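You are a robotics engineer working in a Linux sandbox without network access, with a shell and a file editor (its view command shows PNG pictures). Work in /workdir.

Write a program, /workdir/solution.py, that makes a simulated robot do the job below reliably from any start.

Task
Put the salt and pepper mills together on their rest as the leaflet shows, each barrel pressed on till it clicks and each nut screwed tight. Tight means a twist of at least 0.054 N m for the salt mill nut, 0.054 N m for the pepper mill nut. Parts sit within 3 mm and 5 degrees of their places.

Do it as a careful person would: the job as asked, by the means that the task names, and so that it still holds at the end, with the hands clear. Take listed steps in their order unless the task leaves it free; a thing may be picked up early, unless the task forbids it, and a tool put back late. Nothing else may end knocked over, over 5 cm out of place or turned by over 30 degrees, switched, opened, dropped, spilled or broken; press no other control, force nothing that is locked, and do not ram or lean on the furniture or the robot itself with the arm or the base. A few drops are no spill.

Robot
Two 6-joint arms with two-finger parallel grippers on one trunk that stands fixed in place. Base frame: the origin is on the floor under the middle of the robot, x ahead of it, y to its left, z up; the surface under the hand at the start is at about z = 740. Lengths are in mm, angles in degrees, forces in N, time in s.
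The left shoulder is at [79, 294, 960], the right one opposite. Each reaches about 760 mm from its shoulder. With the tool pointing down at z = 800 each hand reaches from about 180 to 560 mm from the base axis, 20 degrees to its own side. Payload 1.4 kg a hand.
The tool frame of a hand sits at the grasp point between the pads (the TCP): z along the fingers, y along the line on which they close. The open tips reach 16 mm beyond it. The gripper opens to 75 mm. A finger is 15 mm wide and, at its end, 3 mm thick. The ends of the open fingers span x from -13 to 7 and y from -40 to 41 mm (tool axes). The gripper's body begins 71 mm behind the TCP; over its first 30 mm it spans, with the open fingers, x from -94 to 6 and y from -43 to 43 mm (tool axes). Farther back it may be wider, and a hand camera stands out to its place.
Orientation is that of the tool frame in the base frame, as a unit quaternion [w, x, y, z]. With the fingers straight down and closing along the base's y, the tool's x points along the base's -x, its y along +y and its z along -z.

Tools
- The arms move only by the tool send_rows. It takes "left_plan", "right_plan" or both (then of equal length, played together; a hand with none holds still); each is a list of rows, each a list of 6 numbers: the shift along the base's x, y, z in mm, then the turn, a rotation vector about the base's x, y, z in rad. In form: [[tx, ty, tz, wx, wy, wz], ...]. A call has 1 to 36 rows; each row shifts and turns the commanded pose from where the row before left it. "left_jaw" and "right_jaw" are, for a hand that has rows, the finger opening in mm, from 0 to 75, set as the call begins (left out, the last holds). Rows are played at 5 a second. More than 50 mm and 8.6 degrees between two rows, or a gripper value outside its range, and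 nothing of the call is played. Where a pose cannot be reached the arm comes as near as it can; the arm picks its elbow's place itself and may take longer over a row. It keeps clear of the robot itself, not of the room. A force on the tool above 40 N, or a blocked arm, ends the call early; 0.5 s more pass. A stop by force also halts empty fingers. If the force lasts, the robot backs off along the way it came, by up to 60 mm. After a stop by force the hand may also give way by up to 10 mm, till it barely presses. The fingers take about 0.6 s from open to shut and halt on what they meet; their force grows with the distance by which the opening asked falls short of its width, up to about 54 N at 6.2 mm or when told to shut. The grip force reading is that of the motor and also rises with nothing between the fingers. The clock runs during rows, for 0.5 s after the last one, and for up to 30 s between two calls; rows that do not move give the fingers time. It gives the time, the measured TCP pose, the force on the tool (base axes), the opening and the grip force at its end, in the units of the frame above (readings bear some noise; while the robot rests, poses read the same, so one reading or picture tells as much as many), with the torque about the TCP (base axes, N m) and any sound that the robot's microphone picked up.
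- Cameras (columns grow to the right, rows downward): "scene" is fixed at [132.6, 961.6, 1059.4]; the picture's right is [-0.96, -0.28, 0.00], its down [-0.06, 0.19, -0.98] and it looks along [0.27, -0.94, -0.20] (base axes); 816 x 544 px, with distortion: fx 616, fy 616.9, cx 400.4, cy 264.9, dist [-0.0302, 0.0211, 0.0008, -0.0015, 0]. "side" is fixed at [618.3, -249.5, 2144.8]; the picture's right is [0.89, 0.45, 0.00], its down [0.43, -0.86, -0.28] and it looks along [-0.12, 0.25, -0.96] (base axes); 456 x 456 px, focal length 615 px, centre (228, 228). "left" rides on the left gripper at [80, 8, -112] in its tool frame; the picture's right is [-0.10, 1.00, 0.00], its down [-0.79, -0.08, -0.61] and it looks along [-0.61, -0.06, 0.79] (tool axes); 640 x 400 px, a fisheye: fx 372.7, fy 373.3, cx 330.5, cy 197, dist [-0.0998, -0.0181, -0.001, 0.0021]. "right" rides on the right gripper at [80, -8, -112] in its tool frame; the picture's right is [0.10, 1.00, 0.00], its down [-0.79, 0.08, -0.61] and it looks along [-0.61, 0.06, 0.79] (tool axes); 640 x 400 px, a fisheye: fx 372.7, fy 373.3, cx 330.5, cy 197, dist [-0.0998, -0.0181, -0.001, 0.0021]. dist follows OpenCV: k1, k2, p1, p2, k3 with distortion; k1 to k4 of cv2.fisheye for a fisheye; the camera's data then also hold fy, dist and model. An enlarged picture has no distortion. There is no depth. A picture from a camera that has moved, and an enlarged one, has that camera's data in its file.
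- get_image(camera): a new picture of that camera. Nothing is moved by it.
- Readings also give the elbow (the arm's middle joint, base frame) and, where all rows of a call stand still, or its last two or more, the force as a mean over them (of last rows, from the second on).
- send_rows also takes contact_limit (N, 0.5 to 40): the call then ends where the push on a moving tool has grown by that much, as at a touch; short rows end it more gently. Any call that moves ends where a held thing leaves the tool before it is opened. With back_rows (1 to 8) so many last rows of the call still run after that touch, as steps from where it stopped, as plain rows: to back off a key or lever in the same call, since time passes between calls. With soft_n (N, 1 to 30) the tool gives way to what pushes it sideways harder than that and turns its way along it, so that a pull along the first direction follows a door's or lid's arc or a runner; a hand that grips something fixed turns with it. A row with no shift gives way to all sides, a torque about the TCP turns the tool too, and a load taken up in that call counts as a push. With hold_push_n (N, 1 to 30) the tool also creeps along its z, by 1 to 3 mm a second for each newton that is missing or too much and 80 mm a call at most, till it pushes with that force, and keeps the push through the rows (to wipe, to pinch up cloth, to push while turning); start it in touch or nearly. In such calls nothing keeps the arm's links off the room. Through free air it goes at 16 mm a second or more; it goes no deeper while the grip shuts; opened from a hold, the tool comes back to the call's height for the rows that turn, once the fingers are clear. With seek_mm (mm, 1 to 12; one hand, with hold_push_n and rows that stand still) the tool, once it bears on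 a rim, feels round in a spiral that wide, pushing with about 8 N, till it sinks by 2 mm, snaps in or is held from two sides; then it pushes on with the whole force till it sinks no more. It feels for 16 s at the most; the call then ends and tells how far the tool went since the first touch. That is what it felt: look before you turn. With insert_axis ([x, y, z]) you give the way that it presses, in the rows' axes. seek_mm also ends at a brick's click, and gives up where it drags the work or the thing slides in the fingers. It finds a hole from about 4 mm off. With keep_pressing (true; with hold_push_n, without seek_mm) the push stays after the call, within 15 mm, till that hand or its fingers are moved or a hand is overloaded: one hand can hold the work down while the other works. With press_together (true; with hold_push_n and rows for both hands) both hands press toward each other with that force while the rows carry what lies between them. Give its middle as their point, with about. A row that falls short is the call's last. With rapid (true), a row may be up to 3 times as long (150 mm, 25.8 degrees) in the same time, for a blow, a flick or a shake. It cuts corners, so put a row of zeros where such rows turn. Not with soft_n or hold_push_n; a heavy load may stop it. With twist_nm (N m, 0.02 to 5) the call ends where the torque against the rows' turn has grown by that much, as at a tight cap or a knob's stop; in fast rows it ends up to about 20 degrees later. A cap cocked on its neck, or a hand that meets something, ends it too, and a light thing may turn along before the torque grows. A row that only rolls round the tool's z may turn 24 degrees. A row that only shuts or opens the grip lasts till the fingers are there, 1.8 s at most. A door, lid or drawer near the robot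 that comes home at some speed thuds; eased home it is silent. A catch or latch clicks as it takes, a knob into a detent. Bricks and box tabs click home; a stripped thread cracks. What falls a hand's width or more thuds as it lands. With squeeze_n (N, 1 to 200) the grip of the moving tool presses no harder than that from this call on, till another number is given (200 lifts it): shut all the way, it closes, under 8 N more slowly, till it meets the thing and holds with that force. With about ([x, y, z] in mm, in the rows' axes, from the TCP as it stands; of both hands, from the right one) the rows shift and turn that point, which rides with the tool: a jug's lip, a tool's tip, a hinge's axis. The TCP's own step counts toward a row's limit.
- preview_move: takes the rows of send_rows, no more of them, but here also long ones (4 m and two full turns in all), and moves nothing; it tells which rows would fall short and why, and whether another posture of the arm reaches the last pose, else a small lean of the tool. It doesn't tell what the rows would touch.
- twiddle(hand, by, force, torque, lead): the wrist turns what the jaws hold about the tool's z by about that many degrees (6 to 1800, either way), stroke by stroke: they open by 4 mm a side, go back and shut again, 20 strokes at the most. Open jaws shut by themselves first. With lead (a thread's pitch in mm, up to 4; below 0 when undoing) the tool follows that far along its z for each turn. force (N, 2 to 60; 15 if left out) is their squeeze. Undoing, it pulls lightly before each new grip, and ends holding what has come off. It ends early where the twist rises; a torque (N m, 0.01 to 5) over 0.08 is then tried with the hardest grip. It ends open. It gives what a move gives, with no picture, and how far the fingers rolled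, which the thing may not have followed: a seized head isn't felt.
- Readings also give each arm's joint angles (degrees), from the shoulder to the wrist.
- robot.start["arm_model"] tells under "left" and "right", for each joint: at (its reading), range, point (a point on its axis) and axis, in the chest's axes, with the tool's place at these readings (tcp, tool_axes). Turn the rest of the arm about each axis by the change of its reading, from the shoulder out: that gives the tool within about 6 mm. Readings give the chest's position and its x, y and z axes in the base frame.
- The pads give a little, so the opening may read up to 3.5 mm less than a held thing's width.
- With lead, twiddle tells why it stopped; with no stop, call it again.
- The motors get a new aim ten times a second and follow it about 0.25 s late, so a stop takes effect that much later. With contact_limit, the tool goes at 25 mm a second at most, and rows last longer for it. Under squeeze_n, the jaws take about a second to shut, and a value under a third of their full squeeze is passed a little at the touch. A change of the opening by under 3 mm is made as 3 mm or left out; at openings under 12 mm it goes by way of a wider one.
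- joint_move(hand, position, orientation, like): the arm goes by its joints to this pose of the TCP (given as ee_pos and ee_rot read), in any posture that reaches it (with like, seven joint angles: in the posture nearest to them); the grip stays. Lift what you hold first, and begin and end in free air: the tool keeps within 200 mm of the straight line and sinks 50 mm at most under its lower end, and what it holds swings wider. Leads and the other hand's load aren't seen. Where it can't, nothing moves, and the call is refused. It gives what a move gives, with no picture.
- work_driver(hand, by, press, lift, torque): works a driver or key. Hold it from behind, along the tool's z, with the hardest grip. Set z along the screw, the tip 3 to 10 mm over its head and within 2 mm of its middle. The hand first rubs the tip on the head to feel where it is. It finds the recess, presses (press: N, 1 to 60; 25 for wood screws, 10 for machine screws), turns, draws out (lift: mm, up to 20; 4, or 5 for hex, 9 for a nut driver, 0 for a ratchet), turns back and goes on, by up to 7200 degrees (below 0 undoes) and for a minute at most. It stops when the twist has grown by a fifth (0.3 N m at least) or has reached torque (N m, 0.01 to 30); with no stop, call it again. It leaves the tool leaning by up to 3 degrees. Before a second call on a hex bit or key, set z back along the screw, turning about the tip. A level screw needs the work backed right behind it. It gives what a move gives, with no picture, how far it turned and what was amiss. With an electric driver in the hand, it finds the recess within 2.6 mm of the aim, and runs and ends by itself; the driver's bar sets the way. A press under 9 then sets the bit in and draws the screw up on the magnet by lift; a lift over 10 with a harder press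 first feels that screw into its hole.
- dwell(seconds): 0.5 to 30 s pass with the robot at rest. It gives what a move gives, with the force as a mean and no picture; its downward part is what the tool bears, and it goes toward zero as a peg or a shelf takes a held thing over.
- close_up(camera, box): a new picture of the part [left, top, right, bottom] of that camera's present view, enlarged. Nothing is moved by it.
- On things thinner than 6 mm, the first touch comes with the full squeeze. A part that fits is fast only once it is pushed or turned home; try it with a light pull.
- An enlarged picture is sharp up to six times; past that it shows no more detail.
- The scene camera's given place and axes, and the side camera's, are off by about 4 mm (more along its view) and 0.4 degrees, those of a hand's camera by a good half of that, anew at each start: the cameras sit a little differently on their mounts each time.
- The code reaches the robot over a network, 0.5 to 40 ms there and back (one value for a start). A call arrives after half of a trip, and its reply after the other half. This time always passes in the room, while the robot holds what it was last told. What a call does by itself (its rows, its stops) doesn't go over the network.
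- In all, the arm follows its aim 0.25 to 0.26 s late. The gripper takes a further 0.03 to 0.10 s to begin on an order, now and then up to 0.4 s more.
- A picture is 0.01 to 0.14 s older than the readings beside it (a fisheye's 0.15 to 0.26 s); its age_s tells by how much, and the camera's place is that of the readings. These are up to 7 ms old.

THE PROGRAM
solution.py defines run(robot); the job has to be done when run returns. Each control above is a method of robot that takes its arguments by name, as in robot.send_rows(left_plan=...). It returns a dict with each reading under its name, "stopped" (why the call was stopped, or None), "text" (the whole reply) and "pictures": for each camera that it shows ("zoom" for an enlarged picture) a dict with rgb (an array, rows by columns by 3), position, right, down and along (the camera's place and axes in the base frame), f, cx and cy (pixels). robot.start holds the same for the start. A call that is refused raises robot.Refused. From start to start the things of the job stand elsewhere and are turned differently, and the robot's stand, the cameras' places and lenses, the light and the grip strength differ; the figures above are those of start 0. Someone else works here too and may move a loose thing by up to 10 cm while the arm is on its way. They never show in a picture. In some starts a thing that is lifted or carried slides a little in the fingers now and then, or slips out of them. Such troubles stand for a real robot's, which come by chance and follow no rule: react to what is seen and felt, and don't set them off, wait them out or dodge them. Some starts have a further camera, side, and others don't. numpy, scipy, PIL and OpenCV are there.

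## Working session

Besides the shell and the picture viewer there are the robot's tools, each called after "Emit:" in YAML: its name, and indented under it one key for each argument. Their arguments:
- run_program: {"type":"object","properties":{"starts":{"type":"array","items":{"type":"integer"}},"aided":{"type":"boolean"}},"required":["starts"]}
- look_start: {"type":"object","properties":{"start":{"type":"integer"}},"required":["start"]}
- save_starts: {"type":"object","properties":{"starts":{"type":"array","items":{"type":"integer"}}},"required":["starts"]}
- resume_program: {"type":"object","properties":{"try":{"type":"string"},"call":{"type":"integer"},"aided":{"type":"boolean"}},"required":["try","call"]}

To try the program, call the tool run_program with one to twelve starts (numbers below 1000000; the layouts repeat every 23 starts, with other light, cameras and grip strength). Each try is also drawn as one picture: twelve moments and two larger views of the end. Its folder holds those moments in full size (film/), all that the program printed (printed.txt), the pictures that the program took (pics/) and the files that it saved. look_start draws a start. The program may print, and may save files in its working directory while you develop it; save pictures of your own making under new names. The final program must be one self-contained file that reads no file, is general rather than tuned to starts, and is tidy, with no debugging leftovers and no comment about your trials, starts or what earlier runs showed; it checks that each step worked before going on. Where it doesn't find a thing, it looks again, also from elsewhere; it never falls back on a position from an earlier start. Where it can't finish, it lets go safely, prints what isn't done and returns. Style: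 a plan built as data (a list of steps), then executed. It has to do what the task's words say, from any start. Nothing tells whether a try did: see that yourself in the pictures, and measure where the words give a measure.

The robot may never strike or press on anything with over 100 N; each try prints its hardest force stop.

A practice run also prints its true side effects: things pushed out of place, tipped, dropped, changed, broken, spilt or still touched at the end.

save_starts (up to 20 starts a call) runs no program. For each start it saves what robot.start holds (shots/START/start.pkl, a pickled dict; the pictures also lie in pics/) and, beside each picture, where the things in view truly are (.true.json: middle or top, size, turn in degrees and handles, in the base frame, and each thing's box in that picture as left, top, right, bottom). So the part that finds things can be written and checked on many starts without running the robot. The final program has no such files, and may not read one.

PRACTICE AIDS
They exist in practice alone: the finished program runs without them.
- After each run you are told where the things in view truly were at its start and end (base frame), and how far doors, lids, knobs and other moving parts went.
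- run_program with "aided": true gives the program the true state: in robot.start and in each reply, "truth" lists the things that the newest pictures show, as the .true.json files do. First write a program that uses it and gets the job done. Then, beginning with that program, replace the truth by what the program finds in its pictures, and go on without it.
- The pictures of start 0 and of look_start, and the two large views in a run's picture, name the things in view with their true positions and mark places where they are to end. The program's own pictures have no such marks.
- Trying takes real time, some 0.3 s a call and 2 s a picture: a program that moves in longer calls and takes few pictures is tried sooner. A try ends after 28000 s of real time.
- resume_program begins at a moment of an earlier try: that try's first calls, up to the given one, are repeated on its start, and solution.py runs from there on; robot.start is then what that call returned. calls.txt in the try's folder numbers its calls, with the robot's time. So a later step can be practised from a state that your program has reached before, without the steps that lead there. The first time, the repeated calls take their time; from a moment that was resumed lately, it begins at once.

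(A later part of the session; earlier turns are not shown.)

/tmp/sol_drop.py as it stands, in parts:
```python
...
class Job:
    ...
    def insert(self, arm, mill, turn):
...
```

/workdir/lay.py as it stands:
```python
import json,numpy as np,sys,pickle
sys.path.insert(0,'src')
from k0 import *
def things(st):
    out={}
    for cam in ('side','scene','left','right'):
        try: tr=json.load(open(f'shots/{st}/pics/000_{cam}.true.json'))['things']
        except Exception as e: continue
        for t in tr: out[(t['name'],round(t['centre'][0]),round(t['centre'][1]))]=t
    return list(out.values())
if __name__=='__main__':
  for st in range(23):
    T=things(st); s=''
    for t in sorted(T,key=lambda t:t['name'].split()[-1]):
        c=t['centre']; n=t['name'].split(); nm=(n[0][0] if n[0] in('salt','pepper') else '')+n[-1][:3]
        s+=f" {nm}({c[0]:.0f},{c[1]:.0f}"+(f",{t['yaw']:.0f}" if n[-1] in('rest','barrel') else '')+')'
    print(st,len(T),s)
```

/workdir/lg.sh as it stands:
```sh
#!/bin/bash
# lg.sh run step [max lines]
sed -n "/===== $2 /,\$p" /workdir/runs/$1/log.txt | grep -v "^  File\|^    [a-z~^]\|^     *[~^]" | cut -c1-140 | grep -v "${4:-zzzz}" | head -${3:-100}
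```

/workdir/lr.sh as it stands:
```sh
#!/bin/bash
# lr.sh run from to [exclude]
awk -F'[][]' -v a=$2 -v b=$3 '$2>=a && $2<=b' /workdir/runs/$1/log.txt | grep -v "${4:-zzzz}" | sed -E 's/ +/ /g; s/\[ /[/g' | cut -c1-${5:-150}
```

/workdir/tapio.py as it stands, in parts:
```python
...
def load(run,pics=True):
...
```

```bash
cd /workdir && ./lg.sh 023_start1 19 90 observe
```

```text
[788] ===== 19 fit the salt mill's nut clock 1012 real 1800 cpu 104
[788] PLAN nut at [ 755.7 -167.   748.9] right pitch 54 bearing 10 pick 17.8 total 19.4
[793] v195 r see nut 0.60 s1 n174 d[-0.   0.7 -0.1  0.4 -0.5] 
[796] v196 r see nut 0.62 s4 n171 d[-0.6 -0.8 -0.7  0.2 -0.2] 
[800] grip nut 18.7 force [-1.5 -0.   0.2] pads on part [-3.  -0.7 11.2]
[803] v197 r see nut 0.59 s0 n130 d[ 0.9  0.2  0.1  0.2 -0.3] 
[803] place 1.578763856148357 True [547.3  65.6 905.5]
[804] WATCH cost 0.1 dist 300 from vertical 61 own 79 apart 89
[806] v198 r see nut 0.57 s1 n116 d[-0.  -0.5  0.1  0.2 -0.1] 
[807] v199 l see nut 0.54 s5 n81 d[-2.1  1.8  1.2 -1.6 -0.4] 
[807] line_up miss [ 1.5 -5.8  0.1] turn [-0.8  0.9 -0.9]
[809] v200 r see nut 0.53 s0 n114 d[-0.1 -0.4  0.1  0.3  0.1] 
[810] v201 l see nut 0.65 s0 n64 d[ 0.3 -0.3 -0.1 -0.5 -0.1] 
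[810] line_up miss [ 0.6 -3.  -1.1] turn [-0.5  0.2 -0.1]
[812] v202 r see nut 0.57 s0 n112 d[-0.1 -0.1  0.   0.2 -0.1] 
[813] v203 l see nut 0.63 s2 n66 d[-0.7  0.   0.8 -0.6 -0. ] 
[813] line_up miss [ 0.1 -0.8  0.3] turn [-0.   0.2  0. ]
[814]   lower 23.9 p0 miss [ 0.  -0.6 -0.2] F [ 0.1  0.4 -0.3]
[815]   lower 18.9 p0 miss [-1.2  0.3 -3.8] F [4.1 2.2 0.1]
[816]   lower 13.6 p0 miss [-0.6  0.5 -2.1] F [ 1.9  1.  -0.2]
[817]   lower 10.0 p0 miss [-0.5  0.7  1. ] F [-0.2  0.5 -0.2]
[818]   lower 7.5 p0 miss [0.1 0.6 0.4] F [ 0.7  0.1 -0.6]
[819]   lower 5.0 p0 miss [-0.4  0.2  0.9] F [ 1.1  0.2 -0.8]
[820]   lower 2.5 p0 miss [-0.3  0.3  3.5] F [3.9 1.5 1.9]
[821]   lower -0.0 p0 miss [0.3 1.1 5. ] F [0.8 0.5 2.5]
[822]   lower -2.5 p0 miss [0.7 2.  7.6] F [1.7 0.2 2.7]
[823]   lower 1.6 p1 miss [0.5 1.8 3.1] F [-3.3 -1.4  1.1]
[824]   lower 1.1 p2 miss [0.4 1.5 3. ] F [-3.9 -0.4  1.2]
[825]   lower 0.6 p3 miss [0.5 1.5 3.2] F [-0.7 -1.   2.8]
[825] met 3.841761853336152
[826] !! send_rows None right hand out of reach, approached as far as the arm can: row 8 (row 8: the arm would meet the other arm; short by 
[826] TROUBLE the right arm was stopped: out of reach
[827] !! send_rows None the right forearm leant on something, up to 6 N
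[828] !! send_rows None the right forearm leant on something, up to 5 N
[829] !! send_rows None right hand out of reach, approached as far as the arm can: row 2 (row 2: the arm would meet the other arm; short by 
[829] TROUBLE the right arm was stopped: out of reach
[830] !! send_rows None the right forearm leant on something, up to 5 N
[831] !! send_rows None the right forearm leant on something, up to 5 N
[832] !! send_rows None right hand out of reach, approached as far as the arm can: row 2 (row 2: the arm would meet the other arm; short by 
[832] TROUBLE the right arm was stopped: out of reach
[833] !! send_rows None the right forearm leant on something, up to 5 N
[834] !! send_rows None the right forearm leant on something, up to 5 N
[835] !! send_rows None right hand out of reach, approached as far as the arm can: row 2 (row 2: the arm would meet the other arm; short by 
[835] TROUBLE the right arm was stopped: out of reach
[836] !! send_rows None the right forearm leant on something, up to 5 N
[837] !! send_rows None the right forearm leant on something, up to 4 N
[838] !! send_rows None right hand out of reach, approached as far as the arm can: row 2 (row 2: the arm would meet the other arm; short by 
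[838] TROUBLE the right arm was stopped: out of reach
[839] !! send_rows None the right forearm leant on something, up to 6 N
[840] !! send_rows None the right forearm leant on something, up to 5 N
[841] !! send_rows None right hand out of reach, approached as far as the arm can: row 2 (row 2: the arm would meet the other arm; short by 
[841] TROUBLE the right arm was stopped: out of reach
[842] !! send_rows None the right forearm leant on something, up to 5 N
[843] !! send_rows None the right forearm leant on something, up to 4 N
[844] !! send_rows None right hand out of reach, approached as far as the arm can: row 2 (row 2: the arm would meet the other arm; short by 
[844] TROUBLE the right arm was stopped: out of reach
[845] !! send_rows None the right forearm leant on something, up to 4 N
[846] !! send_rows None the right forearm leant on something, up to 4 N
[847] !! send_rows None right hand out of reach, approached as far as the arm can: row 2 (row 2: the arm would meet the other arm; short by 
[847] TROUBLE the right arm was stopped: out of reach
[848] !! send_rows None the right forearm leant on something, up to 4 N
[849] !! send_rows None the right forearm leant on something, up to 4 N
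[850] !! send_rows None right hand out of reach, approached as far as the arm can: row 2 (row 2: the arm would meet the other arm; short by 
[850] TROUBLE the right arm was stopped: out of reach
[851] !! send_rows None the right forearm leant on something, up to 4 N
[852] !! send_rows None the right forearm leant on something, up to 4 N
[853] !! send_rows None right hand out of reach, approached as far as the arm can: row 2 (row 2: the arm would meet the other arm; short by 
[853] TROUBLE the right arm was stopped: out of reach
[853] END the right arm was stopped: out of reach
[853] ===== 26 take the hands away clock 1091 real 1936 cpu 109
[854] !! send_rows None the right forearm leant on something, up to 4 N
[855] !! send_rows stopped in row 10 (right hand): the held thing left the tool; the commanded pose is now the measured one stopped in row 1
[855] TROUBLE the right arm was stopped: stopped in row 10 (right hand): the held thing left the tool; the commanded pose is now the measure
[862] v204 r see holder 0.90 s16 n172 d[-2.  -1.9  0.2 -0.5 -0.3] 
[866] v205 r see holder 0.83 s8 n139 d[-1.2 -1.4 -1.2 -0.5 -0.2] 
[868] v206 r see barrel 0.04 s2 n217 d[ 0.9  0.5  1.   0.1 -0.1] 
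[868] v206 r see rest 0.82 s13 n331 d[ 1.3  2.9  0.3  0.  -0.3] 
[868] v206 r see head 0.08 s1 n128 d[-0.2 -0.3  0.4  0.   0. ] 
[868] v206 r see nut 0.58 s8 n174 d[ 1.1 -0.4 -0.7  0.2 -0.3] 
[870] v207 r see holder 0.92 s2 n152 d[-5.2 -3.9  0.3  0.1  0.2] MOVED
[872] v208 r see holder 0.67 s4 n156 d[-0.  -1.7  2.2  0.2 -0.1] 
[874] v209 r see barrel 0.06 s2 n210 d[ 1.4  0.2  0.5  0.1 -0.2] 
[874] v209 r see head 0.04 s0 n136 d[-0.   0.2  0.1  0.  -0. ] 
[874] v209 r see holder 0.96 s4 n172 d[1.1 2.  1.2 0.2 0. ] 
[887] v210 inspect nut 0.45 at [607.1 489. ] -> [('holder', 0.52, 5.0), ('holder', 0.49, 4.4)]
[890] v211 l see nut 0.64 s3 n159 d[-0.6  1.3  2.2 -0.8 -0.7] 
[891] v212 inspect nut 0.50 at [810.9  62.4] -> [('holder', 0.44, 3.3), ('holder', 0.37, 2.3), ('nut', 0.4, 1.8)]
[893] v213 l see nut 0.54 s0 n172 d[-0.1 -0.3  1.  -0.1 -0.3] 
[896] v214 inspect nut 0.49 at [809.4 397.2] -> []
[897] v215 inspect nut 0.44 at [689.4 484.6] -> []
```

View /workdir/runs/023_start1/film.png

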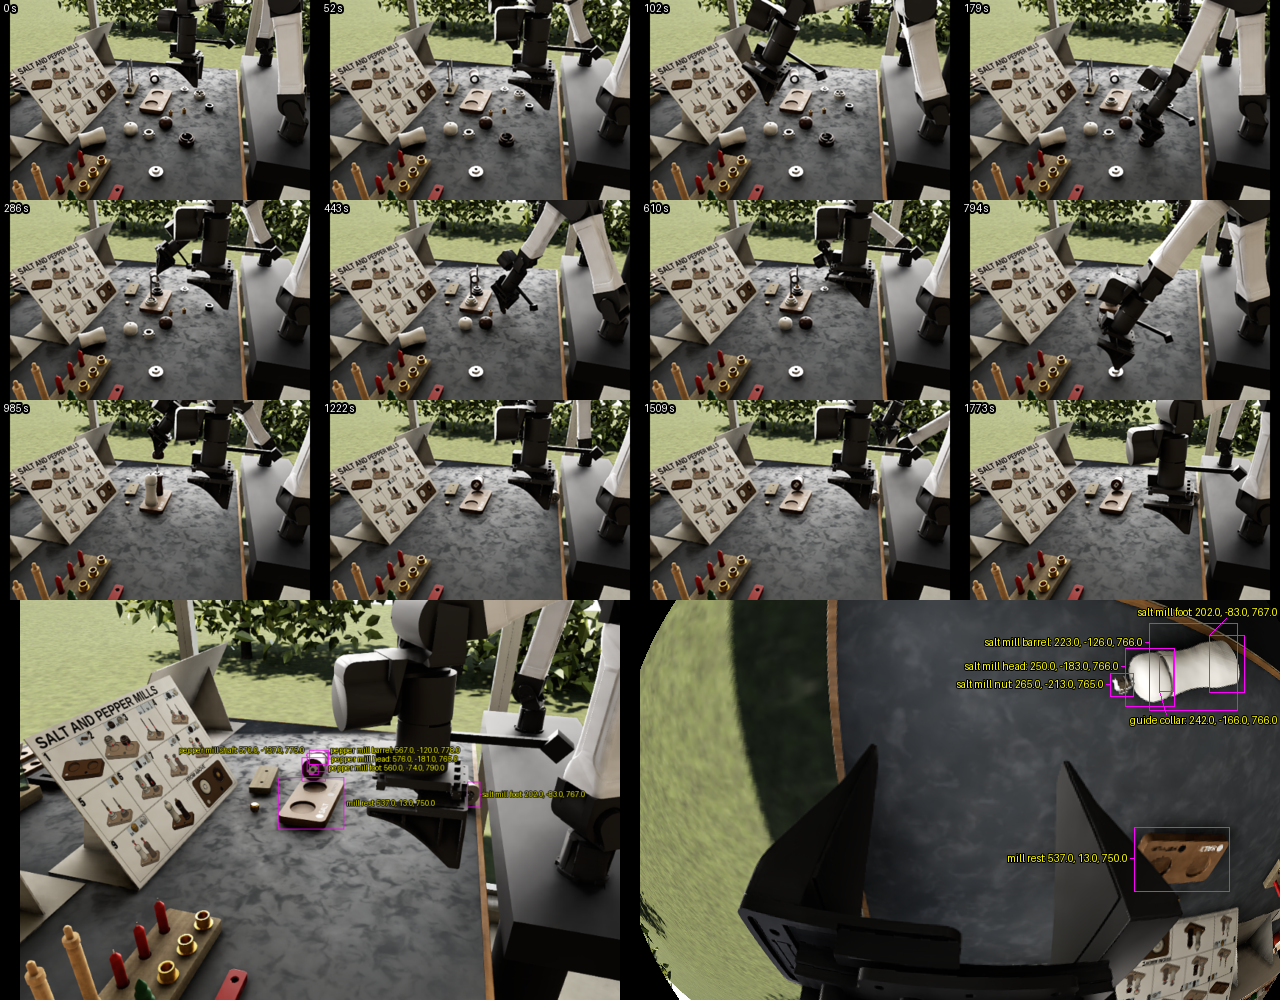

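```bash
cd /workdir && cat tapio.py replay.py | head -80; cat > /tmp/q.py <<'E'
import sys; sys.path.insert(0,'/workdir')
import tapio, numpy as np
L=tapio.load(sys.argv[1],False)
print(type(L),len(L),type(L[0]), L[0].keys() if isinstance(L[0],dict) else len(L[0]))
E
python3 /tmp/q.py 023_start1
```

```text
import pickle,cv2,numpy as np
def load(run,pics=True):
    out=[]; f=open(f'/workdir/runs/{run}/tap.pkl','rb')
    while True:
        try: n,kw,r=pickle.load(f)
        except (EOFError,pickle.UnpicklingError): return out
        if pics:
            for p in r['pictures'].values():
                if p['rgb'] is not None: p['rgb']=cv2.imdecode(p['rgb'],1)
        out.append((n,kw,r))
def bgr(p,g=.75): return (255*(p['rgb'][...,::-1]/255.)**g).astype(np.uint8)
import pickle,cv2,glob,os,sys,numpy as np
from tapio import load
class Fake:
    class Refused(Exception): pass
    def __init__(s,run):
        s.calls=load(run,False); s.start=s.calls[0][2]; s.k=0
        s.files=sorted(glob.glob(f'/workdir/runs/{run}/pics/*_zoom.png'),key=lambda f:int(os.path.basename(f).split('_')[0])); s.p=0
        n=sum(c[0]=='close_up' for c in s.calls); s.files=s.files[-n:]
    def __getattr__(s,name):
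        def call(**kw):
            s.k+=1
            if s.k>=len(s.calls): raise SystemExit('end of replay')
            n,_,r=s.calls[s.k]
            assert n==name,(s.k,n,name)
            if name=='close_up':
                r['pictures']['zoom']['rgb']=cv2.imread(s.files[s.p])[...,::-1].copy(); s.file=s.files[s.p]; s.p+=1
            return r
        return call
def module(path):
    import types; m=types.ModuleType('sol'); sys.modules['sol']=m; exec(compile(open(path).read(),path,'exec'),m.__dict__); return m
<class 'list'> 1104 <class 'tuple'> 3
```

```bash
cd /workdir && cat dev.py; cat build.py; cat mock.py
```

```text
# ---- development harness (never part of the final program)
import pickle, time, sys, io, os, traceback
np.set_printoptions(precision=1,suppress=True,linewidth=220)
T0=time.time(); LOG=None; STATE=dict(view=None,n=0,im=None,tap=None)
def log(*a):
    global LOG
    if LOG is None: LOG=open('log.txt','w')
    t=STATE['tap']; print(f"[{t.n if t else 0}]",*a,file=LOG,flush=True)
class Tap:
    def __init__(s,robot,n=0):
        s.robot=robot; s.start=robot.start; s.Refused=robot.Refused; s.f=open('tap.pkl','wb'); s.n=n; s.t={}; STATE['tap']=s; s.clock=0
        s.put('start',{},robot.start)
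    def put(s,name,kw,r):
        r=dict(r); r['pictures']={k:dict(v,rgb=None) for k,v in r.get('pictures',{}).items()}
        pickle.dump((name,kw,r),s.f); s.f.flush()
    def __getattr__(s,name):
        def call(**kw):
            t=time.time(); r=getattr(s.robot,name)(**kw); s.n+=1; a=s.t.setdefault(name,[0,0]); a[0]+=1; a[1]+=round(time.time()-t,1)
            s.put(name,kw,r); s.clock=r.get('clock',s.clock)
            if r.get('truth'): STATE['truth']=r['truth']
            extra=[l for l in r['text'].split('\n') if re.search('sound|click|thud|crack|leant|reach|slid|left the|heard',l)]
            if r['stopped'] or (extra and name!='preview_move'): log('!!',name,r['stopped'],' | '.join(extra)[:300])
            return r
        return call
def canvas(view):
    if STATE['view'] is not view:
        STATE['view']=view; STATE['n']+=1; STATE['im']=(255*(view.rgb[...,::-1]/255.)**.7).astype(np.uint8).copy(); STATE['row']=0
    return STATE['im']
def draw(view,T,points,col,text=None):
    im=canvas(view)
    for u in view.project(carry(T,points)): im[max(0,min(639,int(u[1]+.5))):int(u[1]+2.5),max(0,int(u[0]+.5)):int(u[0]+2.5)]=col
    if text: STATE['row']+=1; cv2.putText(im,text,(4,640-20*STATE['row']+10),0,.65,(0,255,255),2)
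    os.makedirs('v',exist_ok=True); cv2.imwrite(f"v/{STATE['n']:03d}.jpg",im,[cv2.IMWRITE_JPEG_QUALITY,85])
def tw(x): return np.r_[x[:3],np.degrees(x[3:])]
def truth(near,radius=45):
    t=STATE.get('truth') or []
    if isinstance(t,dict): t=t.get('things',[])
    return ' '.join(f"{x['name'].split()[-1]}({x['centre'][0]},{x['centre'][1]},{x['centre'][2]} y{x['yaw']} t{x['tilt']})" for x in t if 'centre' in x and np.hypot(*(np.array(x['centre'][:2])-near[:2]))<radius)
def note(tag,*a):
    if tag=='TROUBLE': STATE['troubles']=STATE.get('troubles',0)+1
    if tag=='observe':
        arm,view,thing,F,moved=a; d=step_between(thing.pose,arm.camera.pose@F.pose)
        draw(view,F.pose,F.points,(0,255,0) if F.support>.3 else (0,0,255),f'{thing.kind} {F.support:.2f}')
        log(f"v{STATE['n']} {arm.side[0]} see {thing.kind} {F.support:.2f} s{F.surprise:.0f} n{len(F.points)} d{tw(d)[:5]}",'MOVED' if moved else '')
    elif tag=='key':
        view,thing,T,votes=a; draw(view,T,thing.shape.key_edges(inverse(T)[:3,3],thing.key).points,(255,0,255))
        v=np.roll(votes,-votes.argmax()); log(f"    key {thing.key/DEG:.1f} now {votes.argmax()*.5:.1f} peak {votes.max():.0f} next {v[16:-16].max():.0f} world {heading(thing.keyed_pose)/DEG:.1f}")
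    elif tag=='inspect':
        hint,best,close=a; canvas(close); draw(close,np.eye(4),np.zeros((0,3)),0,f'hint {hint.kind} {hint.support:.2f}')
        log(f"v{STATE['n']} inspect {hint.kind} {hint.support:.2f} at {hint.pose[:2,3]} ->",[(b.kind,round(float(b.support),2),round(float(b.evidence),1)) for b in best[:3]])
    elif tag=='things':
        for t in sorted(a[0].scene.things,key=lambda t:t.kind): log('THING',t.kind,t.centre,f'key {heading(t.keyed_pose)/DEG:.0f} sup',np.round(t.supports,2).tolist(),f'tone {t.tone:.2f}',np.round(t.tones,2).tolist())
        for arm in a[0].arms: log(arm.side,*(arm.hand.errors/Hand.UNITS)[:2],arm.camera.local[:3,3])
        cv2.imwrite('busy.png',cv2.resize(np.clip(a[0].scene.busy.reshape(66,-1)*2500,0,255).astype(np.uint8)[::-1,::-1],None,fx=5,fy=5,interpolation=0))
    elif tag=='plan':
        part,arm,g,c1,c=a; log(f'PLAN {part.kind} at {part.centre} {arm.side} pitch {PITCHES[tuple(g)]/DEG:.0f} bearing {BEARINGS[tuple(g)]/DEG:.0f} pick {c1:.1f} total {c:.1f}')
    elif tag=='grip':
        arm,part=a; log('grip',part.kind,arm.opening,'force',arm.wrench[:3],'pads on part',carry(inverse(part.pose)@arm.hand.pose,GRIP_POINT[None])[0])
    elif tag=='lower':
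        arm,h,T,push=a; log(f'  lower {h:.1f} p{push:.0f} miss',arm.miss(T,arm.held.local[:3,3]),'F',arm.wrench[:3])
    elif tag=='line_up':
        arm,T,part=a; log('line_up miss',arm.miss(T,part.local[:3,3]),'turn',tw(step_between(T,arm.hand.pose))[3:])
    elif tag=='wiggle': log('  wiggle',f'{a[1]:.1f} -> {a[2]:.1f}',a[0].wrench[:3])
    elif tag=='stroke': c=a[0]; log(f'STROKE hold {c[0].side} pitch {np.degrees(np.arccos(-c[1][2,2])):.0f} turn pitch {np.degrees(np.arccos(-c[3][2,2])):.0f} angle {c[4]/DEG:.0f} merit {a[1]:.0f}')
    elif tag=='watch':
        idle,cost,T,point,arm=a; s1=point-(T@idle.camera.local)[:3,3]; s2=point-arm.camera.pose[:3,3]
        log(f'WATCH cost {cost:.1f} dist {np.linalg.norm(s1):.0f} from vertical {np.degrees(np.arccos(-unit(s1)[2])):.0f} own {np.degrees(np.arccos(-unit(s2)[2])):.0f} apart {np.degrees(np.arccos(unit(s1)@unit(s2))):.0f}')
    elif tag=='step':
        job,step,tries=a; k=PLAN.index(step)
        if not tries: checkpoint(job,k)
        if not tries or STATE.get('k')!=k: log('=====',k,step.words,f'clock {STATE["tap"].clock:.0f} real {time.time()-T0:.0f} cpu {time.process_time():.0f}')
        STATE['k']=k
        if time.time()-T0>STATE.get('limit',1e9): raise Hopeless('time is up')
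    elif tag=='met': log('met',a[1])
    elif tag=='seated':
        job,mill,part=a; log('SEATED',mill.name,part.kind,tw(to_twist(inverse(job.seat_pose(mill,part.kind))@part.pose))[:3],f'tilt {tilt(part.pose)/DEG:.1f}','TRUE',truth(part.centre))
    else: log(tag,*a)
class Pk(pickle.Pickler):
    def persistent_id(s,o):
        if isinstance(o,Tap): return ('tap',)
        if isinstance(o,type) and globals().get(o.__name__) is o and o.__name__ in ('Job','Mill','Scene','Belief','Thing','Frame','Hand','Arm','Planner','Place'): return ('cls',o.__name__)
        if isinstance(o,(Hull,Lathe)): return ('shape',[k for k,v in SHAPES.items() if v is o][0])
class Un(pickle.Unpickler):
    def persistent_load(s,p): return STATE['tap'] if p[0]=='tap' else globals()[p[1]] if p[0]=='cls' else SHAPES[p[1]]
def checkpoint(job,name):
    for arm in job.arms: arm.reply=dict(arm.reply,pictures={})
    with open(f'ck_{name}.pkl','wb') as f: pickle.dump(STATE['tap'].n,f); Pk(f).dump(job)
def restore(robot,path):
    f=open(path,'rb'); n=pickle.load(f); Tap(robot,n); job=Un(f).load()
    return job
import sys,glob,re
# usage: build.py final | build.py driver.py LAST [run step]
src=''
for f in sorted(glob.glob('/workdir/m/[a-z]_*.py')):
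    src+=re.sub(r'^from [a-z]_\w+ import \*\n','',open(f).read(),flags=re.M)
if sys.argv[1]=='final':
    src=re.sub(r'^ *note\(.*\)\n','',src,flags=re.M)
else:
    R=(sys.argv[3],int(sys.argv[4])) if len(sys.argv)>3 else None
    src+='\n'+open('/workdir/dev.py').read()+f'\nLAST={sys.argv[2]}\nRESUME={R!r}\n'+open('/workdir/'+sys.argv[1]).read()
    if R:
        import pickle; print('resume at call',pickle.load(open(f'/workdir/runs/{R[0]}/ck_{R[1]}.pkl','rb')))
open('/workdir/solution.py','w').write(src); compile(src,'solution.py','exec'); print(len(src.split('\n')),'lines')
# kinematic dry run of the plan on the true layouts: no pictures, no contacts
import sys,os,pickle,time,numpy as np
from replay import module
from lay import things
m=module(os.environ.get('SOL','/workdir/solution.py'))
from scipy.spatial.transform import Rotation
class Mock:
    class Refused(Exception): pass
    def __init__(s,st):
        s.start=pickle.load(open(f'/workdir/shots/{st}/start.pkl','rb')); s.r=dict(s.start,stopped=None,text='heard: snap',pictures={}); s.rows=0; s.calls=0
        s.T={side:m.forward(side,m.joint_readings(side,s.start)) for side in m.SIDES}; s.width=20
    def send_rows(s,**kw):
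        s.calls+=1
        for side in m.SIDES:
            if f'{side}_plan' not in kw: continue
            k=3 if kw.get('rapid') else 1
            for row in kw[f'{side}_plan']:
                s.rows+=1
                if np.linalg.norm(row[:3])>50*k or np.linalg.norm(row[3:])>.15*k: raise s.Refused(str(row))
                s.T[side]=m.pose(s.T[side][:3,3]+row[:3],Rotation.from_rotvec(row[3:]).as_matrix()@s.T[side][:3,:3])
            T=s.T[side]; q,room=m.joints_for(side,T)
            s.r=dict(s.r); s.r[f'{side}_joint angles']=np.insert(np.degrees(q),2,0); s.r[f'{side}_ee_pos']=T[:3,3]; s.r[f'{side}_ee_rot']=np.roll(Rotation.from_matrix(T[:3,:3]).as_quat(),1)
            if f'{side}_jaw' in kw: s.r[f'{side}_opening']=kw[f'{side}_jaw'] or (51 if getattr(s,'wide',0)==side and kw['squeeze_n']==32 else s.width)
            if f'{side}_jaw' in kw: s.r[f'{side}_moment']=[0,0,0.2*(kw[f'{side}_jaw']==0)]
        return s.r
def setup(st,quiet=True):
    robot=Mock(st); job=m.Job(robot); sc=job.scene; T=things(st); rng=np.random.default_rng(st)
    sc.look=lambda arm,*t,**k:[True]*len(t)
    for t in T:
        kind=t['name'].split()[-1]
        if kind not in m.SHAPES: continue
        c=t['centre']; P=m.shift(c[0],c[1],740)@m.spin(2,np.radians(t['yaw']))@m.SHAPES[kind].restings[kind=='barrel']
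        if kind=='shaft': P=m.shift(c[0],c[1],753)
        x=sc.add(kind,None,P,m.lying(P,1,1),m.lying(P,8,6)); x.tones=[(float('salt' in t['name']),1)]
    a,b=[x.pose[:3,3] for x in sc.of_kind('shaft')]
    h=sc.add('holder',None,m.shift(*((a+b)/2-[0,0,13]))@m.spin(2,np.arctan2(*(a-b)[1::-1])),m.spread(1,1,1,1,1,1),m.spread(1,1,1,1,1,1))
    for x in sc.of_kind('shaft'): x.hang_on(h)
    for kind in m.PARTS:
        while len(sc.of_kind(kind))<2:
            p=np.r_[rng.uniform(300,650),rng.uniform(-350,350),740]
            if np.linalg.norm(m.skins(sc.things)[:,:2]-p[:2],axis=1).min()>50:
                x=sc.add(kind,None,m.shift(*p)@m.SHAPES[kind].restings[kind=='barrel'],m.spread(1,1,1,1,1,1),m.spread(1,1,1,1,1,1)); x.tones=[(0.5,1)]
    sc.busy[:]=0; job.planner.take_stock(); sc.sorting=False
    g=m.Job.grip
    def grip(arm,part): robot.width=m.PARTS[part.kind].width-1; g(job,arm,part)
    job.grip=grip
    return robot,job
if __name__=='__main__':
    for st in map(int,sys.argv[1].split(',')):
        robot,job=setup(st); out=[]; t0=time.time()
        def note(tag,*a):
            if tag=='plan': out.append(f'{a[0].kind[:3]}:{a[1].side[0]}{m.PITCHES[tuple(a[2])]/m.DEG:.0f}/{a[4]:.0f}')
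            if tag=='place' and not a[1]: out.append('STOP')
            if tag=='stroke': c=a[0]; out.append(f'[hold {c[0].side[0]}{np.degrees(np.arccos(-c[1][2,2])):.0f} turn {np.degrees(np.arccos(-c[3][2,2])):.0f} {c[4]/m.DEG:.0f} m{a[1]:.0f}]')
            if tag=='watch':
                idle,cost,T,point,arm=a; s1=point-(T@idle.camera.local)[:3,3]; s2=point-arm.camera.pose[:3,3]; out.append(f'w{cost:.0f},{np.degrees(np.arccos(m.unit(s1)@m.unit(s2))):.0f}')
            if tag=='step' and 'press' in a[1].words: robot.width=50
            if tag=='step' and ('screw' in a[1].words or 'tighten' in a[1].words): robot.width=19
            if tag=='stroke' and a[0][4]<1.1 and not m.STATE.get('x'): robot.wide=a[0][0].side
            if tag=='turned':
                for mill in job.mills.values():
                    if 'nut' in mill.parts and not mill.snug: mill.parts['nut'].local[2,3]-=1
            if tag=='seated': robot.wide=None
            if tag=='TROUBLE':
                out.append(f'<<{a[0]}>>')
                if len(sys.argv)>2: import traceback; traceback.print_exc()
        m.note=note; m.experiment=lambda *a:None
        r=job.work(m.PLAN[3:])
        if r: out.append('FAIL '+r)
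        print(st,f'{time.time()-t0:.0f}s {robot.calls}c',' '.join(out),flush=True)
```

```bash
cd /workdir && cat > /tmp/q.py <<'E'
import sys; sys.path.insert(0,'/workdir')
import tapio, numpy as np
np.set_printoptions(precision=1,suppress=True,linewidth=200)
L=tapio.load(sys.argv[1],False)
for k in map(int,sys.argv[2].split(',')):
    n,kw,r=L[k]
    print(k,n,{a:(b if 'plan' not in a else len(b)) for a,b in kw.items()})
    print(r['text'][:int(sys.argv[3]) if len(sys.argv)>3 else 1500])
E
python3 /tmp/q.py 023_start1 825,826,827; grep -h "out of reach\|leant" runs/023_start*/log.txt | sed -E 's/^\[[0-9]+\] //; s/[0-9]+/N/g' | sort | uniq -c | sort -rn | cut -c1-300
```

```text
825 send_rows {'right_plan': 1}
clock: 1062.5
left_ee_pos: [416.6, 76.6, 1027.1]
left_ee_rot: [0.326, 0.074, 0.94, -0.063]
left_force: [0.4, -0.4, 0.0]
left_moment: [0.03, 0.04, -0.03]
left_opening: 74.9
left_grip_force: 0.0
left_joint angles: [34.5, 7.9, 0.0, 91.0, 43.8, 101.8, 21.5]
left_elbow: [106.1, 268.0, 1222.1]
right_ee_pos: [547.5, 53.6, 915.8]
right_ee_rot: [0.347, -0.567, 0.686, 0.295]
right_force: [-0.7, -1.0, 2.8]
right_moment: [0.03, 0.03, 0.01]
right_opening: 18.7
right_grip_force: 29.0
right_joint angles: [27.7, 52.8, 0.0, 54.2, 32.9, 50.2, -36.4]
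right_elbow: [264.1, -193.2, 1119.9]
right joints allow a turn about the tool's z of: [160.0, -80.0]
chest position: [-0.1, -0.0, 960.0]
chest axes: [[1.0, 0.0, 0.0001], [0.0, 1.0, 0.0], [-0.0001, 0.0, 1.0]]
826 send_rows {'right_plan': 16}
clock: 1064.7
left_ee_pos: [415.2, 77.4, 1027.4]
left_ee_rot: [0.324, 0.074, 0.941, -0.062]
left_force: [-3.4, 2.8, 2.4]
left_moment: [-0.55, -0.52, -0.22]
left_opening: 74.5
left_grip_force: 0.2
left_joint angles: [34.6, 7.7, 0.0, 91.0, 44.2, 101.8, 21.5]
left_elbow: [106.1, 268.0, 1222.1]
right_ee_pos: [544.7, 53.9, 916.5]
right_ee_rot: [0.433, -0.241, 0.857, 0.142]
right_force: [-0.1, 0.3, 4.8]
right_moment: [-0.01, 0.15, 0.07]
right_opening: 18.7
right_grip_force: 28.9
right_joint angles: [36.4, 39.7, 0.0, 80.2, 6.0, 92.1, 4.0]
right_elbow: [211.9, -187.9, 1162.9]
right hand out of reach, approached as far as the arm can: row 8 (row 8: the arm would meet the other arm; short by 1.0 mm and 5.0 degrees)
right joints allow a turn about the tool's z of: [110.0, 0.0]
the right forearm leant on something, up to 7 N
chest position: [-0.1, -0.0, 960.0]
chest axes: [[1.0, 0.0, 0.0001], [0.0, 1.0, 0.0], [-0.0001, 0.0, 1.0]]
827 send_rows {'right_plan': 3}
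clock: 1065.8
left_ee_pos: [415.2, 77.7, 1027.5]
left_ee_rot: [0.324, 0.074, 0.941, -0.062]
left_force: [-2.5, 2.9, 1.1]
left_moment: [-0.53, -0.42, -0.15]
left_opening: 74.5
left_grip_force: 0.0
left_joint angles: [34.5, 7.7, 0.0, 91.0, 44.3, 101.8, 21.5]
left_elbow: [106.1, 269.0, 1222.0]
right_ee_pos: [544.9, 53.8, 916.3]
right_ee_rot: [0.433, -0.241, 0.857, 0.142]
right_force: [-1.0, -1.5, 3.8]
right_moment: [0.03, 0.09, 0.05]
right_opening: 18.7
right_grip_force: 29.0
right_joint angles: [36.4, 39.8, 0.0, 80.1, 6.0, 92.1, 4.0]
right_elbow: [211.9, -187.9, 1162.9]
right joints allow a turn about the tool's z of: [110.0, 0.0]
the right forearm leant on something, up to 6 N
chest position: [-0.1, -0.0, 960.0]
chest axes: [[1.0, 0.0, 0.0001], [0.0, 1.0, 0.0], [-0.0001, 0.0, 1.0]]
     19 !! send_rows None the right forearm leant on something, up to N N
     18 TROUBLE the right arm was stopped: out of reach
     10 !! send_rows None right hand out of reach, approached as far as the arm can: row N (row N: the arm would meet the other arm; short by N.N mm and N.N degrees) | the right forearm leant on something, up to N N
      8 !! send_rows None right hand out of reach, approached as far as the arm can: row N (row N: the arm would meet the other arm; short by N.N mm and N.N degrees)
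      5 !! send_rows None left hand out of reach, approached as far as the arm can: row N (row N: the arm would meet the robot's body; short by N.N mm and N.N degrees)
      3 TROUBLE the left arm was stopped: out of reach
      1 END the right arm was stopped: out of reach
```

```bash
cd /workdir && ./lg.sh 023_start22 19 75 "zzz" | sed -E 's/ +/ /g'; echo; ./lr.sh 023_start22 250 262
```

```text
[820] ===== 19 fit the salt mill's nut clock 1098 real 1871 cpu 113
[820] PLAN nut at [ 408.1 -257.3 749. ] right pitch 45 bearing 10 pick 2.7 total 3.7
[824] v200 r see nut 0.65 s1 n171 d[ 0.4 0.1 -0.6 0.4 -0.5] 
[826] v201 r see nut 0.66 s3 n167 d[ 0.7 -0.4 -0.7 -0.4 -0.6] 
[832] grip nut 19.1 force [-0. -0.2 0.3] pads on part [ 0.2 -0.2 11.9]
[834] v202 r see nut 0.75 s1 n134 d[ 0.9 0.2 -0.4 0.3 -0.3] 
[834] place 1.040876446913154 True [505.3 75.5 905.6]
[835] WATCH cost 0.1 dist 300 from vertical 61 own 70 apart 95
[838] v203 r see nut 0.61 s0 n129 d[ 0. 0.5 -0.1 -0. 0.2] 
[839] v204 l see nut 0.53 s1 n71 d[ 0.6 0.7 -0.2 -0.8 -0.7] 
[839] line_up miss [ 0.2 -2.8 2.1] turn [-0.4 0.4 -0.1]
[841] v205 r see nut 0.60 s0 n138 d[ 0. 0.3 -0.1 0.2 0.1] 
[842] v206 l see nut 0.58 s2 n60 d[-1.5 0.3 0.6 -1.1 -0.6] 
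[842] line_up miss [ 1.2 -1.1 -6.5] turn [-0.4 0.2 -0.1]
[843] lower 18.5 p0 miss [-0. -1.1 -5.4] F [1.8 1.4 1.1]
[844] lower 11.7 p0 miss [ 0.8 -0.1 -4.9] F [ 1.5 0.7 -0.2]
[845] lower 5.3 p0 miss [1.3 1.2 0.3] F [2.3 1.7 3. ]
[846] lower 2.8 p0 miss [1.8 1.4 3. ] F [4.8 1.7 2.8]
[847] lower 0.3 p0 miss [1.5 1.5 5.2] F [ 2.7 -0.1 2.5]
[848] lower 1.9 p1 miss [1.2 1.5 2.9] F [0.5 0.5 2.3]
[849] lower 1.3 p2 miss [0.7 1.3 3.4] F [ 0.3 -0.2 1.6]
[850] lower 1.3 p3 miss [0.7 1. 2.8] F [0.9 0.1 3.6]
[850] met 4.040501650605279
[851] !! send_rows None right hand out of reach, approached as far as the arm can: row 8 (row 8: the arm would meet the other arm; short by 
[851] TROUBLE the right arm was stopped: out of reach
[854] !! send_rows None right hand out of reach, approached as far as the arm can: row 3 (row 3: the arm would meet the other arm; short by 
[854] TROUBLE the right arm was stopped: out of reach
[857] !! send_rows None right hand out of reach, approached as far as the arm can: row 2 (row 2: the arm would meet the other arm; short by 
[857] TROUBLE the right arm was stopped: out of reach
[860] !! send_rows None right hand out of reach, approached as far as the arm can: row 2 (row 2: the arm would meet the other arm; short by 
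[860] TROUBLE the right arm was stopped: out of reach
[863] !! send_rows None right hand out of reach, approached as far as the arm can: row 2 (row 2: the arm would meet the other arm; short by 
[863] TROUBLE the right arm was stopped: out of reach
[866] !! send_rows None right hand out of reach, approached as far as the arm can: row 2 (row 2: the arm would meet the other arm; short by 
[866] TROUBLE the right arm was stopped: out of reach
[869] !! send_rows None right hand out of reach, approached as far as the arm can: row 2 (row 2: the arm would meet the other arm; short by 
[869] TROUBLE the right arm was stopped: out of reach
[876] v207 r see nut 0.63 s1 n131 d[ 1.6 0.9 -0.2 2.7 -4.5] MOVED
[876] place 2.830428787654404 True [505.3 75.5 905.6]
[878] WATCH cost 1.8 dist 300 from vertical 77 own 62 apart 89
[880] v208 r see nut 0.61 s2 n124 d[ 0. 0.6 0.2 7.2 -1.2] MOVED
[881] v209 l see nut 0.57 s1 n74 d[-0.8 -0. -0.4 -0.8 -0.2] 
[881] line_up miss [-3.4 -6. -3.4] turn [ 2.9 -1. -0.4]
[881] TROUBLE a pose is beyond the reach of the right arm
[888] !! send_rows stopped in row 19 (right hand): the arm was blocked; the commanded pose is now the measured one 
[888] TROUBLE the right arm was stopped: stopped in row 19 (right hand): the arm was blocked; the commanded pose is now the measured one
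[891] v210 r see nut 0.29 s7 n120 d[ 1.6 3.3 2.6 10.6 -5.6] MOVED
[892] v211 r see nut 0.29 s1 n118 d[ 1.4 3. 2.6 10.5 -5.2] MOVED
[894] v212 r see nut 0.57 s15 n132 d[-1.3 0.3 1.3 0.9 14.6] MOVED
[896] lower 9.1 p0 miss [ 0.3 -0.6 0.2] F [-0.7 0.2 0.9]
[897] lower 6.6 p0 miss [-0.3 -0.3 -0.6] F [-0.3 -0.1 0.3]
[898] lower 4.1 p0 miss [-2. 0.1 -2.5] F [-0.6 0.1 -0.3]
[899] lower 0.1 p0 miss [-0.7 0.7 -0.5] F [ 0.2 -1. 0.2]
[900] lower -2.4 p0 miss [1. 1.1 1.8] F [ 0.1 -0.8 0.9]
[901] lower -4.9 p0 miss [2.8 1.2 4.2] F [ 0. -1.2 1.2]
[902] lower -4.2 p1 miss [3.9 1.5 3.4] F [ 1. -0.9 2.8]
[903] lower -4.3 p2 miss [3.6 1.5 3.1] F [-0.6 -0.6 3.3]
[907] v213 r see nut 0.58 s1 n163 d[ 1.1 1. 0.5 0.3 -0.4] 
[907] END the right arm was stopped: stopped in row 19 (right hand): the arm was blocked; the commanded pose is now the measured one
[907] ===== 26 take the hands away clock 1221 real 2117 cpu 118

[252] grip ring 32.8 force [0.7 0.2 0.3] pads on part [0.3 1.4 20.6]
[254] v90 l see ring 0.77 s1 n110 d[-0.2 -0.1 0.3 0.1 -0.1] 
[254] key 108.5 now 107.0 peak 18 next 11 world 108.6
[254] place 4.154790510263232 True [507.2 76.5 774. ]
[257] v91 l see ring 0.73 s1 n118 d[-0. 0. -0.1 -0.4 0.2] 
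[257] key 108.5 now 164.0 peak 12 next 12 world -29.2
[257] v91 l see shaft 0.67 s9 n115 d[-2.7 -0.8 -2.1 -0.1 0.5] 
[257] line_up miss [0.5 3.1 7.3] turn [-0.2 -0.3 0.1]
[259] v92 l see ring 0.70 s0 n113 d[-0. -0. -0. -0.2 0.2] 
[259] key 179.5 now 179.5 peak 13 next 13 world 41.7
[259] v92 l see shaft 0.70 s11 n134 d[-0.9 -1.3 -1.5 -0.2 0.2] 
[259] line_up miss [0.5 0.9 -1.3] turn [-0.4 0.1 71. ]
[259] TROUBLE a pose is beyond the reach of the left arm
[262] v93 l see ring 0.71 s0 n112 d[0. 0. -0. -0.1 0.1] 
[262] key 179.5 now 179.5 peak 13 next 13 world 41.7
[262] place 12.047876914691393 False [310. -260. 740.]
```

```bash
cd /workdir && ./lg.sh 023_start16 19 120 " see \|lower" | sed -E 's/ +/ /g'
```

```text
[955] ===== 19 fit the salt mill's nut clock 1314 real 2067 cpu 148
[955] PLAN nut at [ 312.4 -208.9 749. ] right pitch 24 bearing 30 pick 1.8 total 2.1
[965] grip nut 19.0 force [-0.4 -0.3 -0. ] pads on part [-0.3 0.3 11.5]
[967] place 0.25273170690820734 True [ 502.8 -116.8 905. ]
[968] WATCH cost 0.1 dist 300 from vertical 61 own 50 apart 86
[971] line_up miss [ 3.4 -0. 5.2] turn [ 0.2 -0.5 -0.6]
[974] line_up miss [-0.2 -0.1 -4.9] turn [-0.1 0.8 0.1]
[984] met 5.211488426907977
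[985] !! send_rows None right hand out of reach, approached as far as the arm can: row 13 (row 13: the arm would meet the other arm; short b
[985] TROUBLE the right arm was stopped: out of reach
[992] place 0.2473480962691695 True [ 502.8 -116.9 905. ]
[994] WATCH cost 0.5 dist 300 from vertical 69 own 42 apart 88
[997] line_up miss [-8.1 -2.1 -2.7] turn [ 0.6 -2.7 0. ]
[1001] line_up miss [-2. 0.2 -5.6] turn [-0.6 -0.5 0. ]
[1007] met 4.832386314407472
[1010] TROUBLE a pose is beyond the reach of the right arm
[1010] ===== 20 screw down the salt mill's nut clock 1401 real 2258 cpu 152
[1016] STROKE hold left pitch 46 turn pitch 36 angle 130 merit 10
[1018] key 64.0 now 65.0 peak 4 next 3 world 7.6
[1022] key 65.0 now 65.5 peak 4 next 2 world 8.6
[1023] key 68.5 now 46.5 peak 5 next 3 world 12.1
[1023] gap 4.76
[1032] turned sq 10 by 130 Mz 40 10 [ -3.3 -2.6 -13. ] 
[1035] key 73.0 now 73.5 peak 5 next 3 world 16.6
[1035] gap 4.36
[1044] turned sq 10 by 130 Mz 0 10 [ -2.7 -3.5 -12.9] 
[1047] key 73.5 now 23.0 peak 4 next 3 world 17.1
[1047] gap 4.3
[1056] turned sq 10 by 130 Mz 30 20 [ -3. -2. -13.3] 
[1059] key 73.5 now 58.5 peak 3 next 2 world 17.1
[1059] gap 4.0
[1068] turned sq 10 by 130 Mz 20 20 [ -3.7 -2.1 -12.9] 
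[1071] key 73.0 now 17.0 peak 4 next 3 world 16.6
[1071] gap 3.85
[1080] turned sq 10 by 130 Mz 40 40 [ -2.8 -2.8 -12.3] 
[1083] key 57.0 now 9.5 peak 3 next 3 world 0.6
[1083] gap 3.71
[1092] turned sq 10 by 130 Mz 30 20 [ -5.1 -2.8 -11.5] 
[1095] key 16.5 now 16.5 peak 3 next 3 world -39.9
[1095] gap 3.29
[1104] turned sq 10 by 129 Mz 50 -10 [ -5.3 -0.1 -12.3] 
[1107] key 19.0 now 18.5 peak 4 next 3 world -37.4
[1107] gap 3.2
[1116] turned sq 10 by 130 Mz 0 10 [ -4.8 -2.4 -11.7] 
[1119] key 19.0 now 19.0 peak 5 next 3 world -37.4
[1119] gap 2.95
[1126] TROUBLE the nut is not between the fingers
[1134] STROKE hold left pitch 46 turn pitch 30 angle 100 merit 8
[1136] key 19.0 now 3.0 peak 3 next 2 world -37.4
[1140] key 3.0 now 4.0 peak 3 next 2 world -53.4
[1141] key 3.0 now 0.0 peak 0 next 0 world -53.4
[1141] gap 2.55
[1150] turned sq 10 by 101 Mz -10 40 [ -4.9 -3.3 -10.2] 
[1152] key 20.0 now 23.0 peak 3 next 3 world -36.4
[1153] key 20.0 now 0.0 peak 0 next 0 world -36.4
[1153] gap 2.17
[1162] turned sq 10 by 101 Mz 50 -20 [-3.9 0.9 -5.2] 
[1165] key 20.0 now 0.0 peak 0 next 0 world -36.4
[1165] gap 1.76
[1174] turned sq 10 by 101 Mz 20 40 [-3.9 -4.7 -8.1] 
[1177] key 20.0 now 0.0 peak 0 next 0 world -36.4
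[1177] gap 1.52
[1186] turned sq 10 by 100 Mz -20 0 [-3. -0.3 -6. ] 
[1189] key 20.0 now 0.0 peak 0 next 0 world -36.4
[1189] gap 1.4
[1198] turned sq 10 by 100 Mz 30 10 [-4.7 -5.1 -8.3] 
[1201] key 20.0 now 0.0 peak 0 next 0 world -36.4
[1201] gap 1.16
[1210] turned sq 10 by 100 Mz 50 10 [-3.2 -2.8 -7.9] 
[1213] key 20.0 now 0.0 peak 0 next 0 world -36.4
[1213] gap 0.95
[1222] turned sq 10 by 101 Mz 30 10 [-2.9 -0.3 -2.5] 
[1225] key 20.0 now 0.0 peak 0 next 0 world -36.4
[1225] gap 0.68
[1234] turned sq 10 by 100 Mz 0 -30 [-2.6 -2.3 -4.8] 
[1237] key 20.0 now 0.0 peak 0 next 0 world -36.4
[1237] gap 0.54
[1246] turned sq 10 by 100 Mz 0 30 [-1.2 -0.4 -5.8] 
[1249] key 20.0 now 0.0 peak 0 next 0 world -36.4
[1250] gap 0.04
[1250] ===== 21 tighten the salt mill's nut clock 1805 real 3053 cpu 162
[1252] STROKE hold left pitch 90 turn pitch 18 angle 60 merit 4
[1254] key 59.5 now 34.5 peak 1 next 1 world 3.1
[1256] key 30.5 now 29.5 peak 2 next 1 world -25.9
[1270] turned sq 24 by 60 Mz 10 0 [ 0.6 -2.1 2.9] 
[1281] turned sq 26 by 60 Mz 20 -20 [-0.8 -1.6 -1.6] 
[1292] turned sq 28 by 60 Mz 30 30 [-0.8 -5.4 -3.7] 
[1303] turned sq 30 by 59 Mz 160 30 [-1.5 -0.9 -1.1] 
[1314] turned sq 39 by 59 Mz 180 50 [-2.6 -2.6 -5.4] 
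[1325] turned sq 48 by 58 Mz 280 20 [-4.5 -2.3 -7.8] 
[1336] turned sq 48 by 58 Mz 280 30 [-1.2 -0.8 -1.5] 
[1342] key 30.5 now 69.5 peak 1 next 1 world -25.9
[1342] SEATED salt nut [ 2.3 -1.8 1.2] tilt 1.1 TRUE rest(506.0,-163.0,750.0 y-83.0 t0) foot(510.0,-113.0,767.0 y-136.0 t0) shaft(510.0,-11
[1342] ===== 22 fit the pepper mill's nut clock 1952 real 3465 cpu 165
[1342] PLAN nut at [ 308.8 -126.6 748.9] right pitch 18 bearing 40 pick 1.7 total 1.9
[1356] grip nut 19.2 force [0.4 0.1 0.1] pads on part [-2.4 -1.6 7.2]
[1358] place 0.23117978456597332 True [ 514.6 -216.2 905.5]
[1359] WATCH cost 0.2 dist 300 from vertical 69 own 45 apart 91
[1362] line_up miss [-5.6 -2.7 6.1] turn [-1.2 -0.6 -0.4]
[1365] line_up miss [-4.2 -3.2 1.5] turn [-1. -0.2 0. ]
[1368] line_up miss [-3.1 -3.7 -4.4] turn [-0.9 0.4 -0.1]
[1376] met -1.188656994721896
[1379] !! send_rows None heard: thud
[1384] TROUBLE the nut is not where it should be
[1395] key 29.5 now 24.5 peak 2 next 1 world 13.2
[1396] v330 inspect nut 0.48 at [ 804.4 -227.2] -> []
[1397] v331 inspect nut 0.42 at [781.7 -80.6] -> [('holder', 0.55, 4.5), ('holder', 0.49, 3.8), ('nut', 0.37, 1.4)]
[1399] key 29.5 now 89.0 peak 3 next 2 world 13.2
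[1400] v333 inspect nut 0.44 at [ 778.7 -201.8] -> [('holder', 0.41, 3.0), ('holder', 0.41, 2.9)]
[1402] key 29.5 now 30.0 peak 3 next 1 world 13.2
[1403] v335 inspect nut 0.50 at [ 801.3 -242.2] -> [('holder', 0.52, 4.2), ('nut', 0.38, 1.5)]
[1404] v336 inspect nut 0.51 at [797.2 -94.4] -> [('holder', 0.42, 3.2), ('holder', 0.4, 2.7), ('nut', 0.42, 1.9)]
[1405] v337 inspect nut 0.44 at [ 759.8 -223.8] -> [('nut', 0.42, 2.0), ('nut', 0.37, 1.4)]
[1407] key 29.5 now 71.0 peak 3 next 2 world 13.2
[1408] v339 inspect nut 0.44 at [ 466.9 -191.1] -> [('nut', 0.39, 1.7)]
[1409] v340 inspect nut 0.43 at [ 752.1 -168.9] -> [('holder', 0.43, 3.3), ('holder', 0.4, 2.8)]
[1410] v341 inspect nut 0.42 at [768.7 -83.5] -> [('holder', 0.41, 2.9), ('nut', 0.39, 1.6)]
[1421] v344 inspect nut 0.52 at [ 762.2 -132.4] -> [('nut', 0.38, 1.5)]
[1423] v345 inspect nut 0.45 at [790.9 -13.7] -> [('nut', 0.43, 2.1)]
[1425] v346 inspect nut 0.43 at [815.8 27.4] -> [('holder', 0.45, 3.4), ('nut', 0.42, 1.9), ('nut', 0.41, 1.9)]
```

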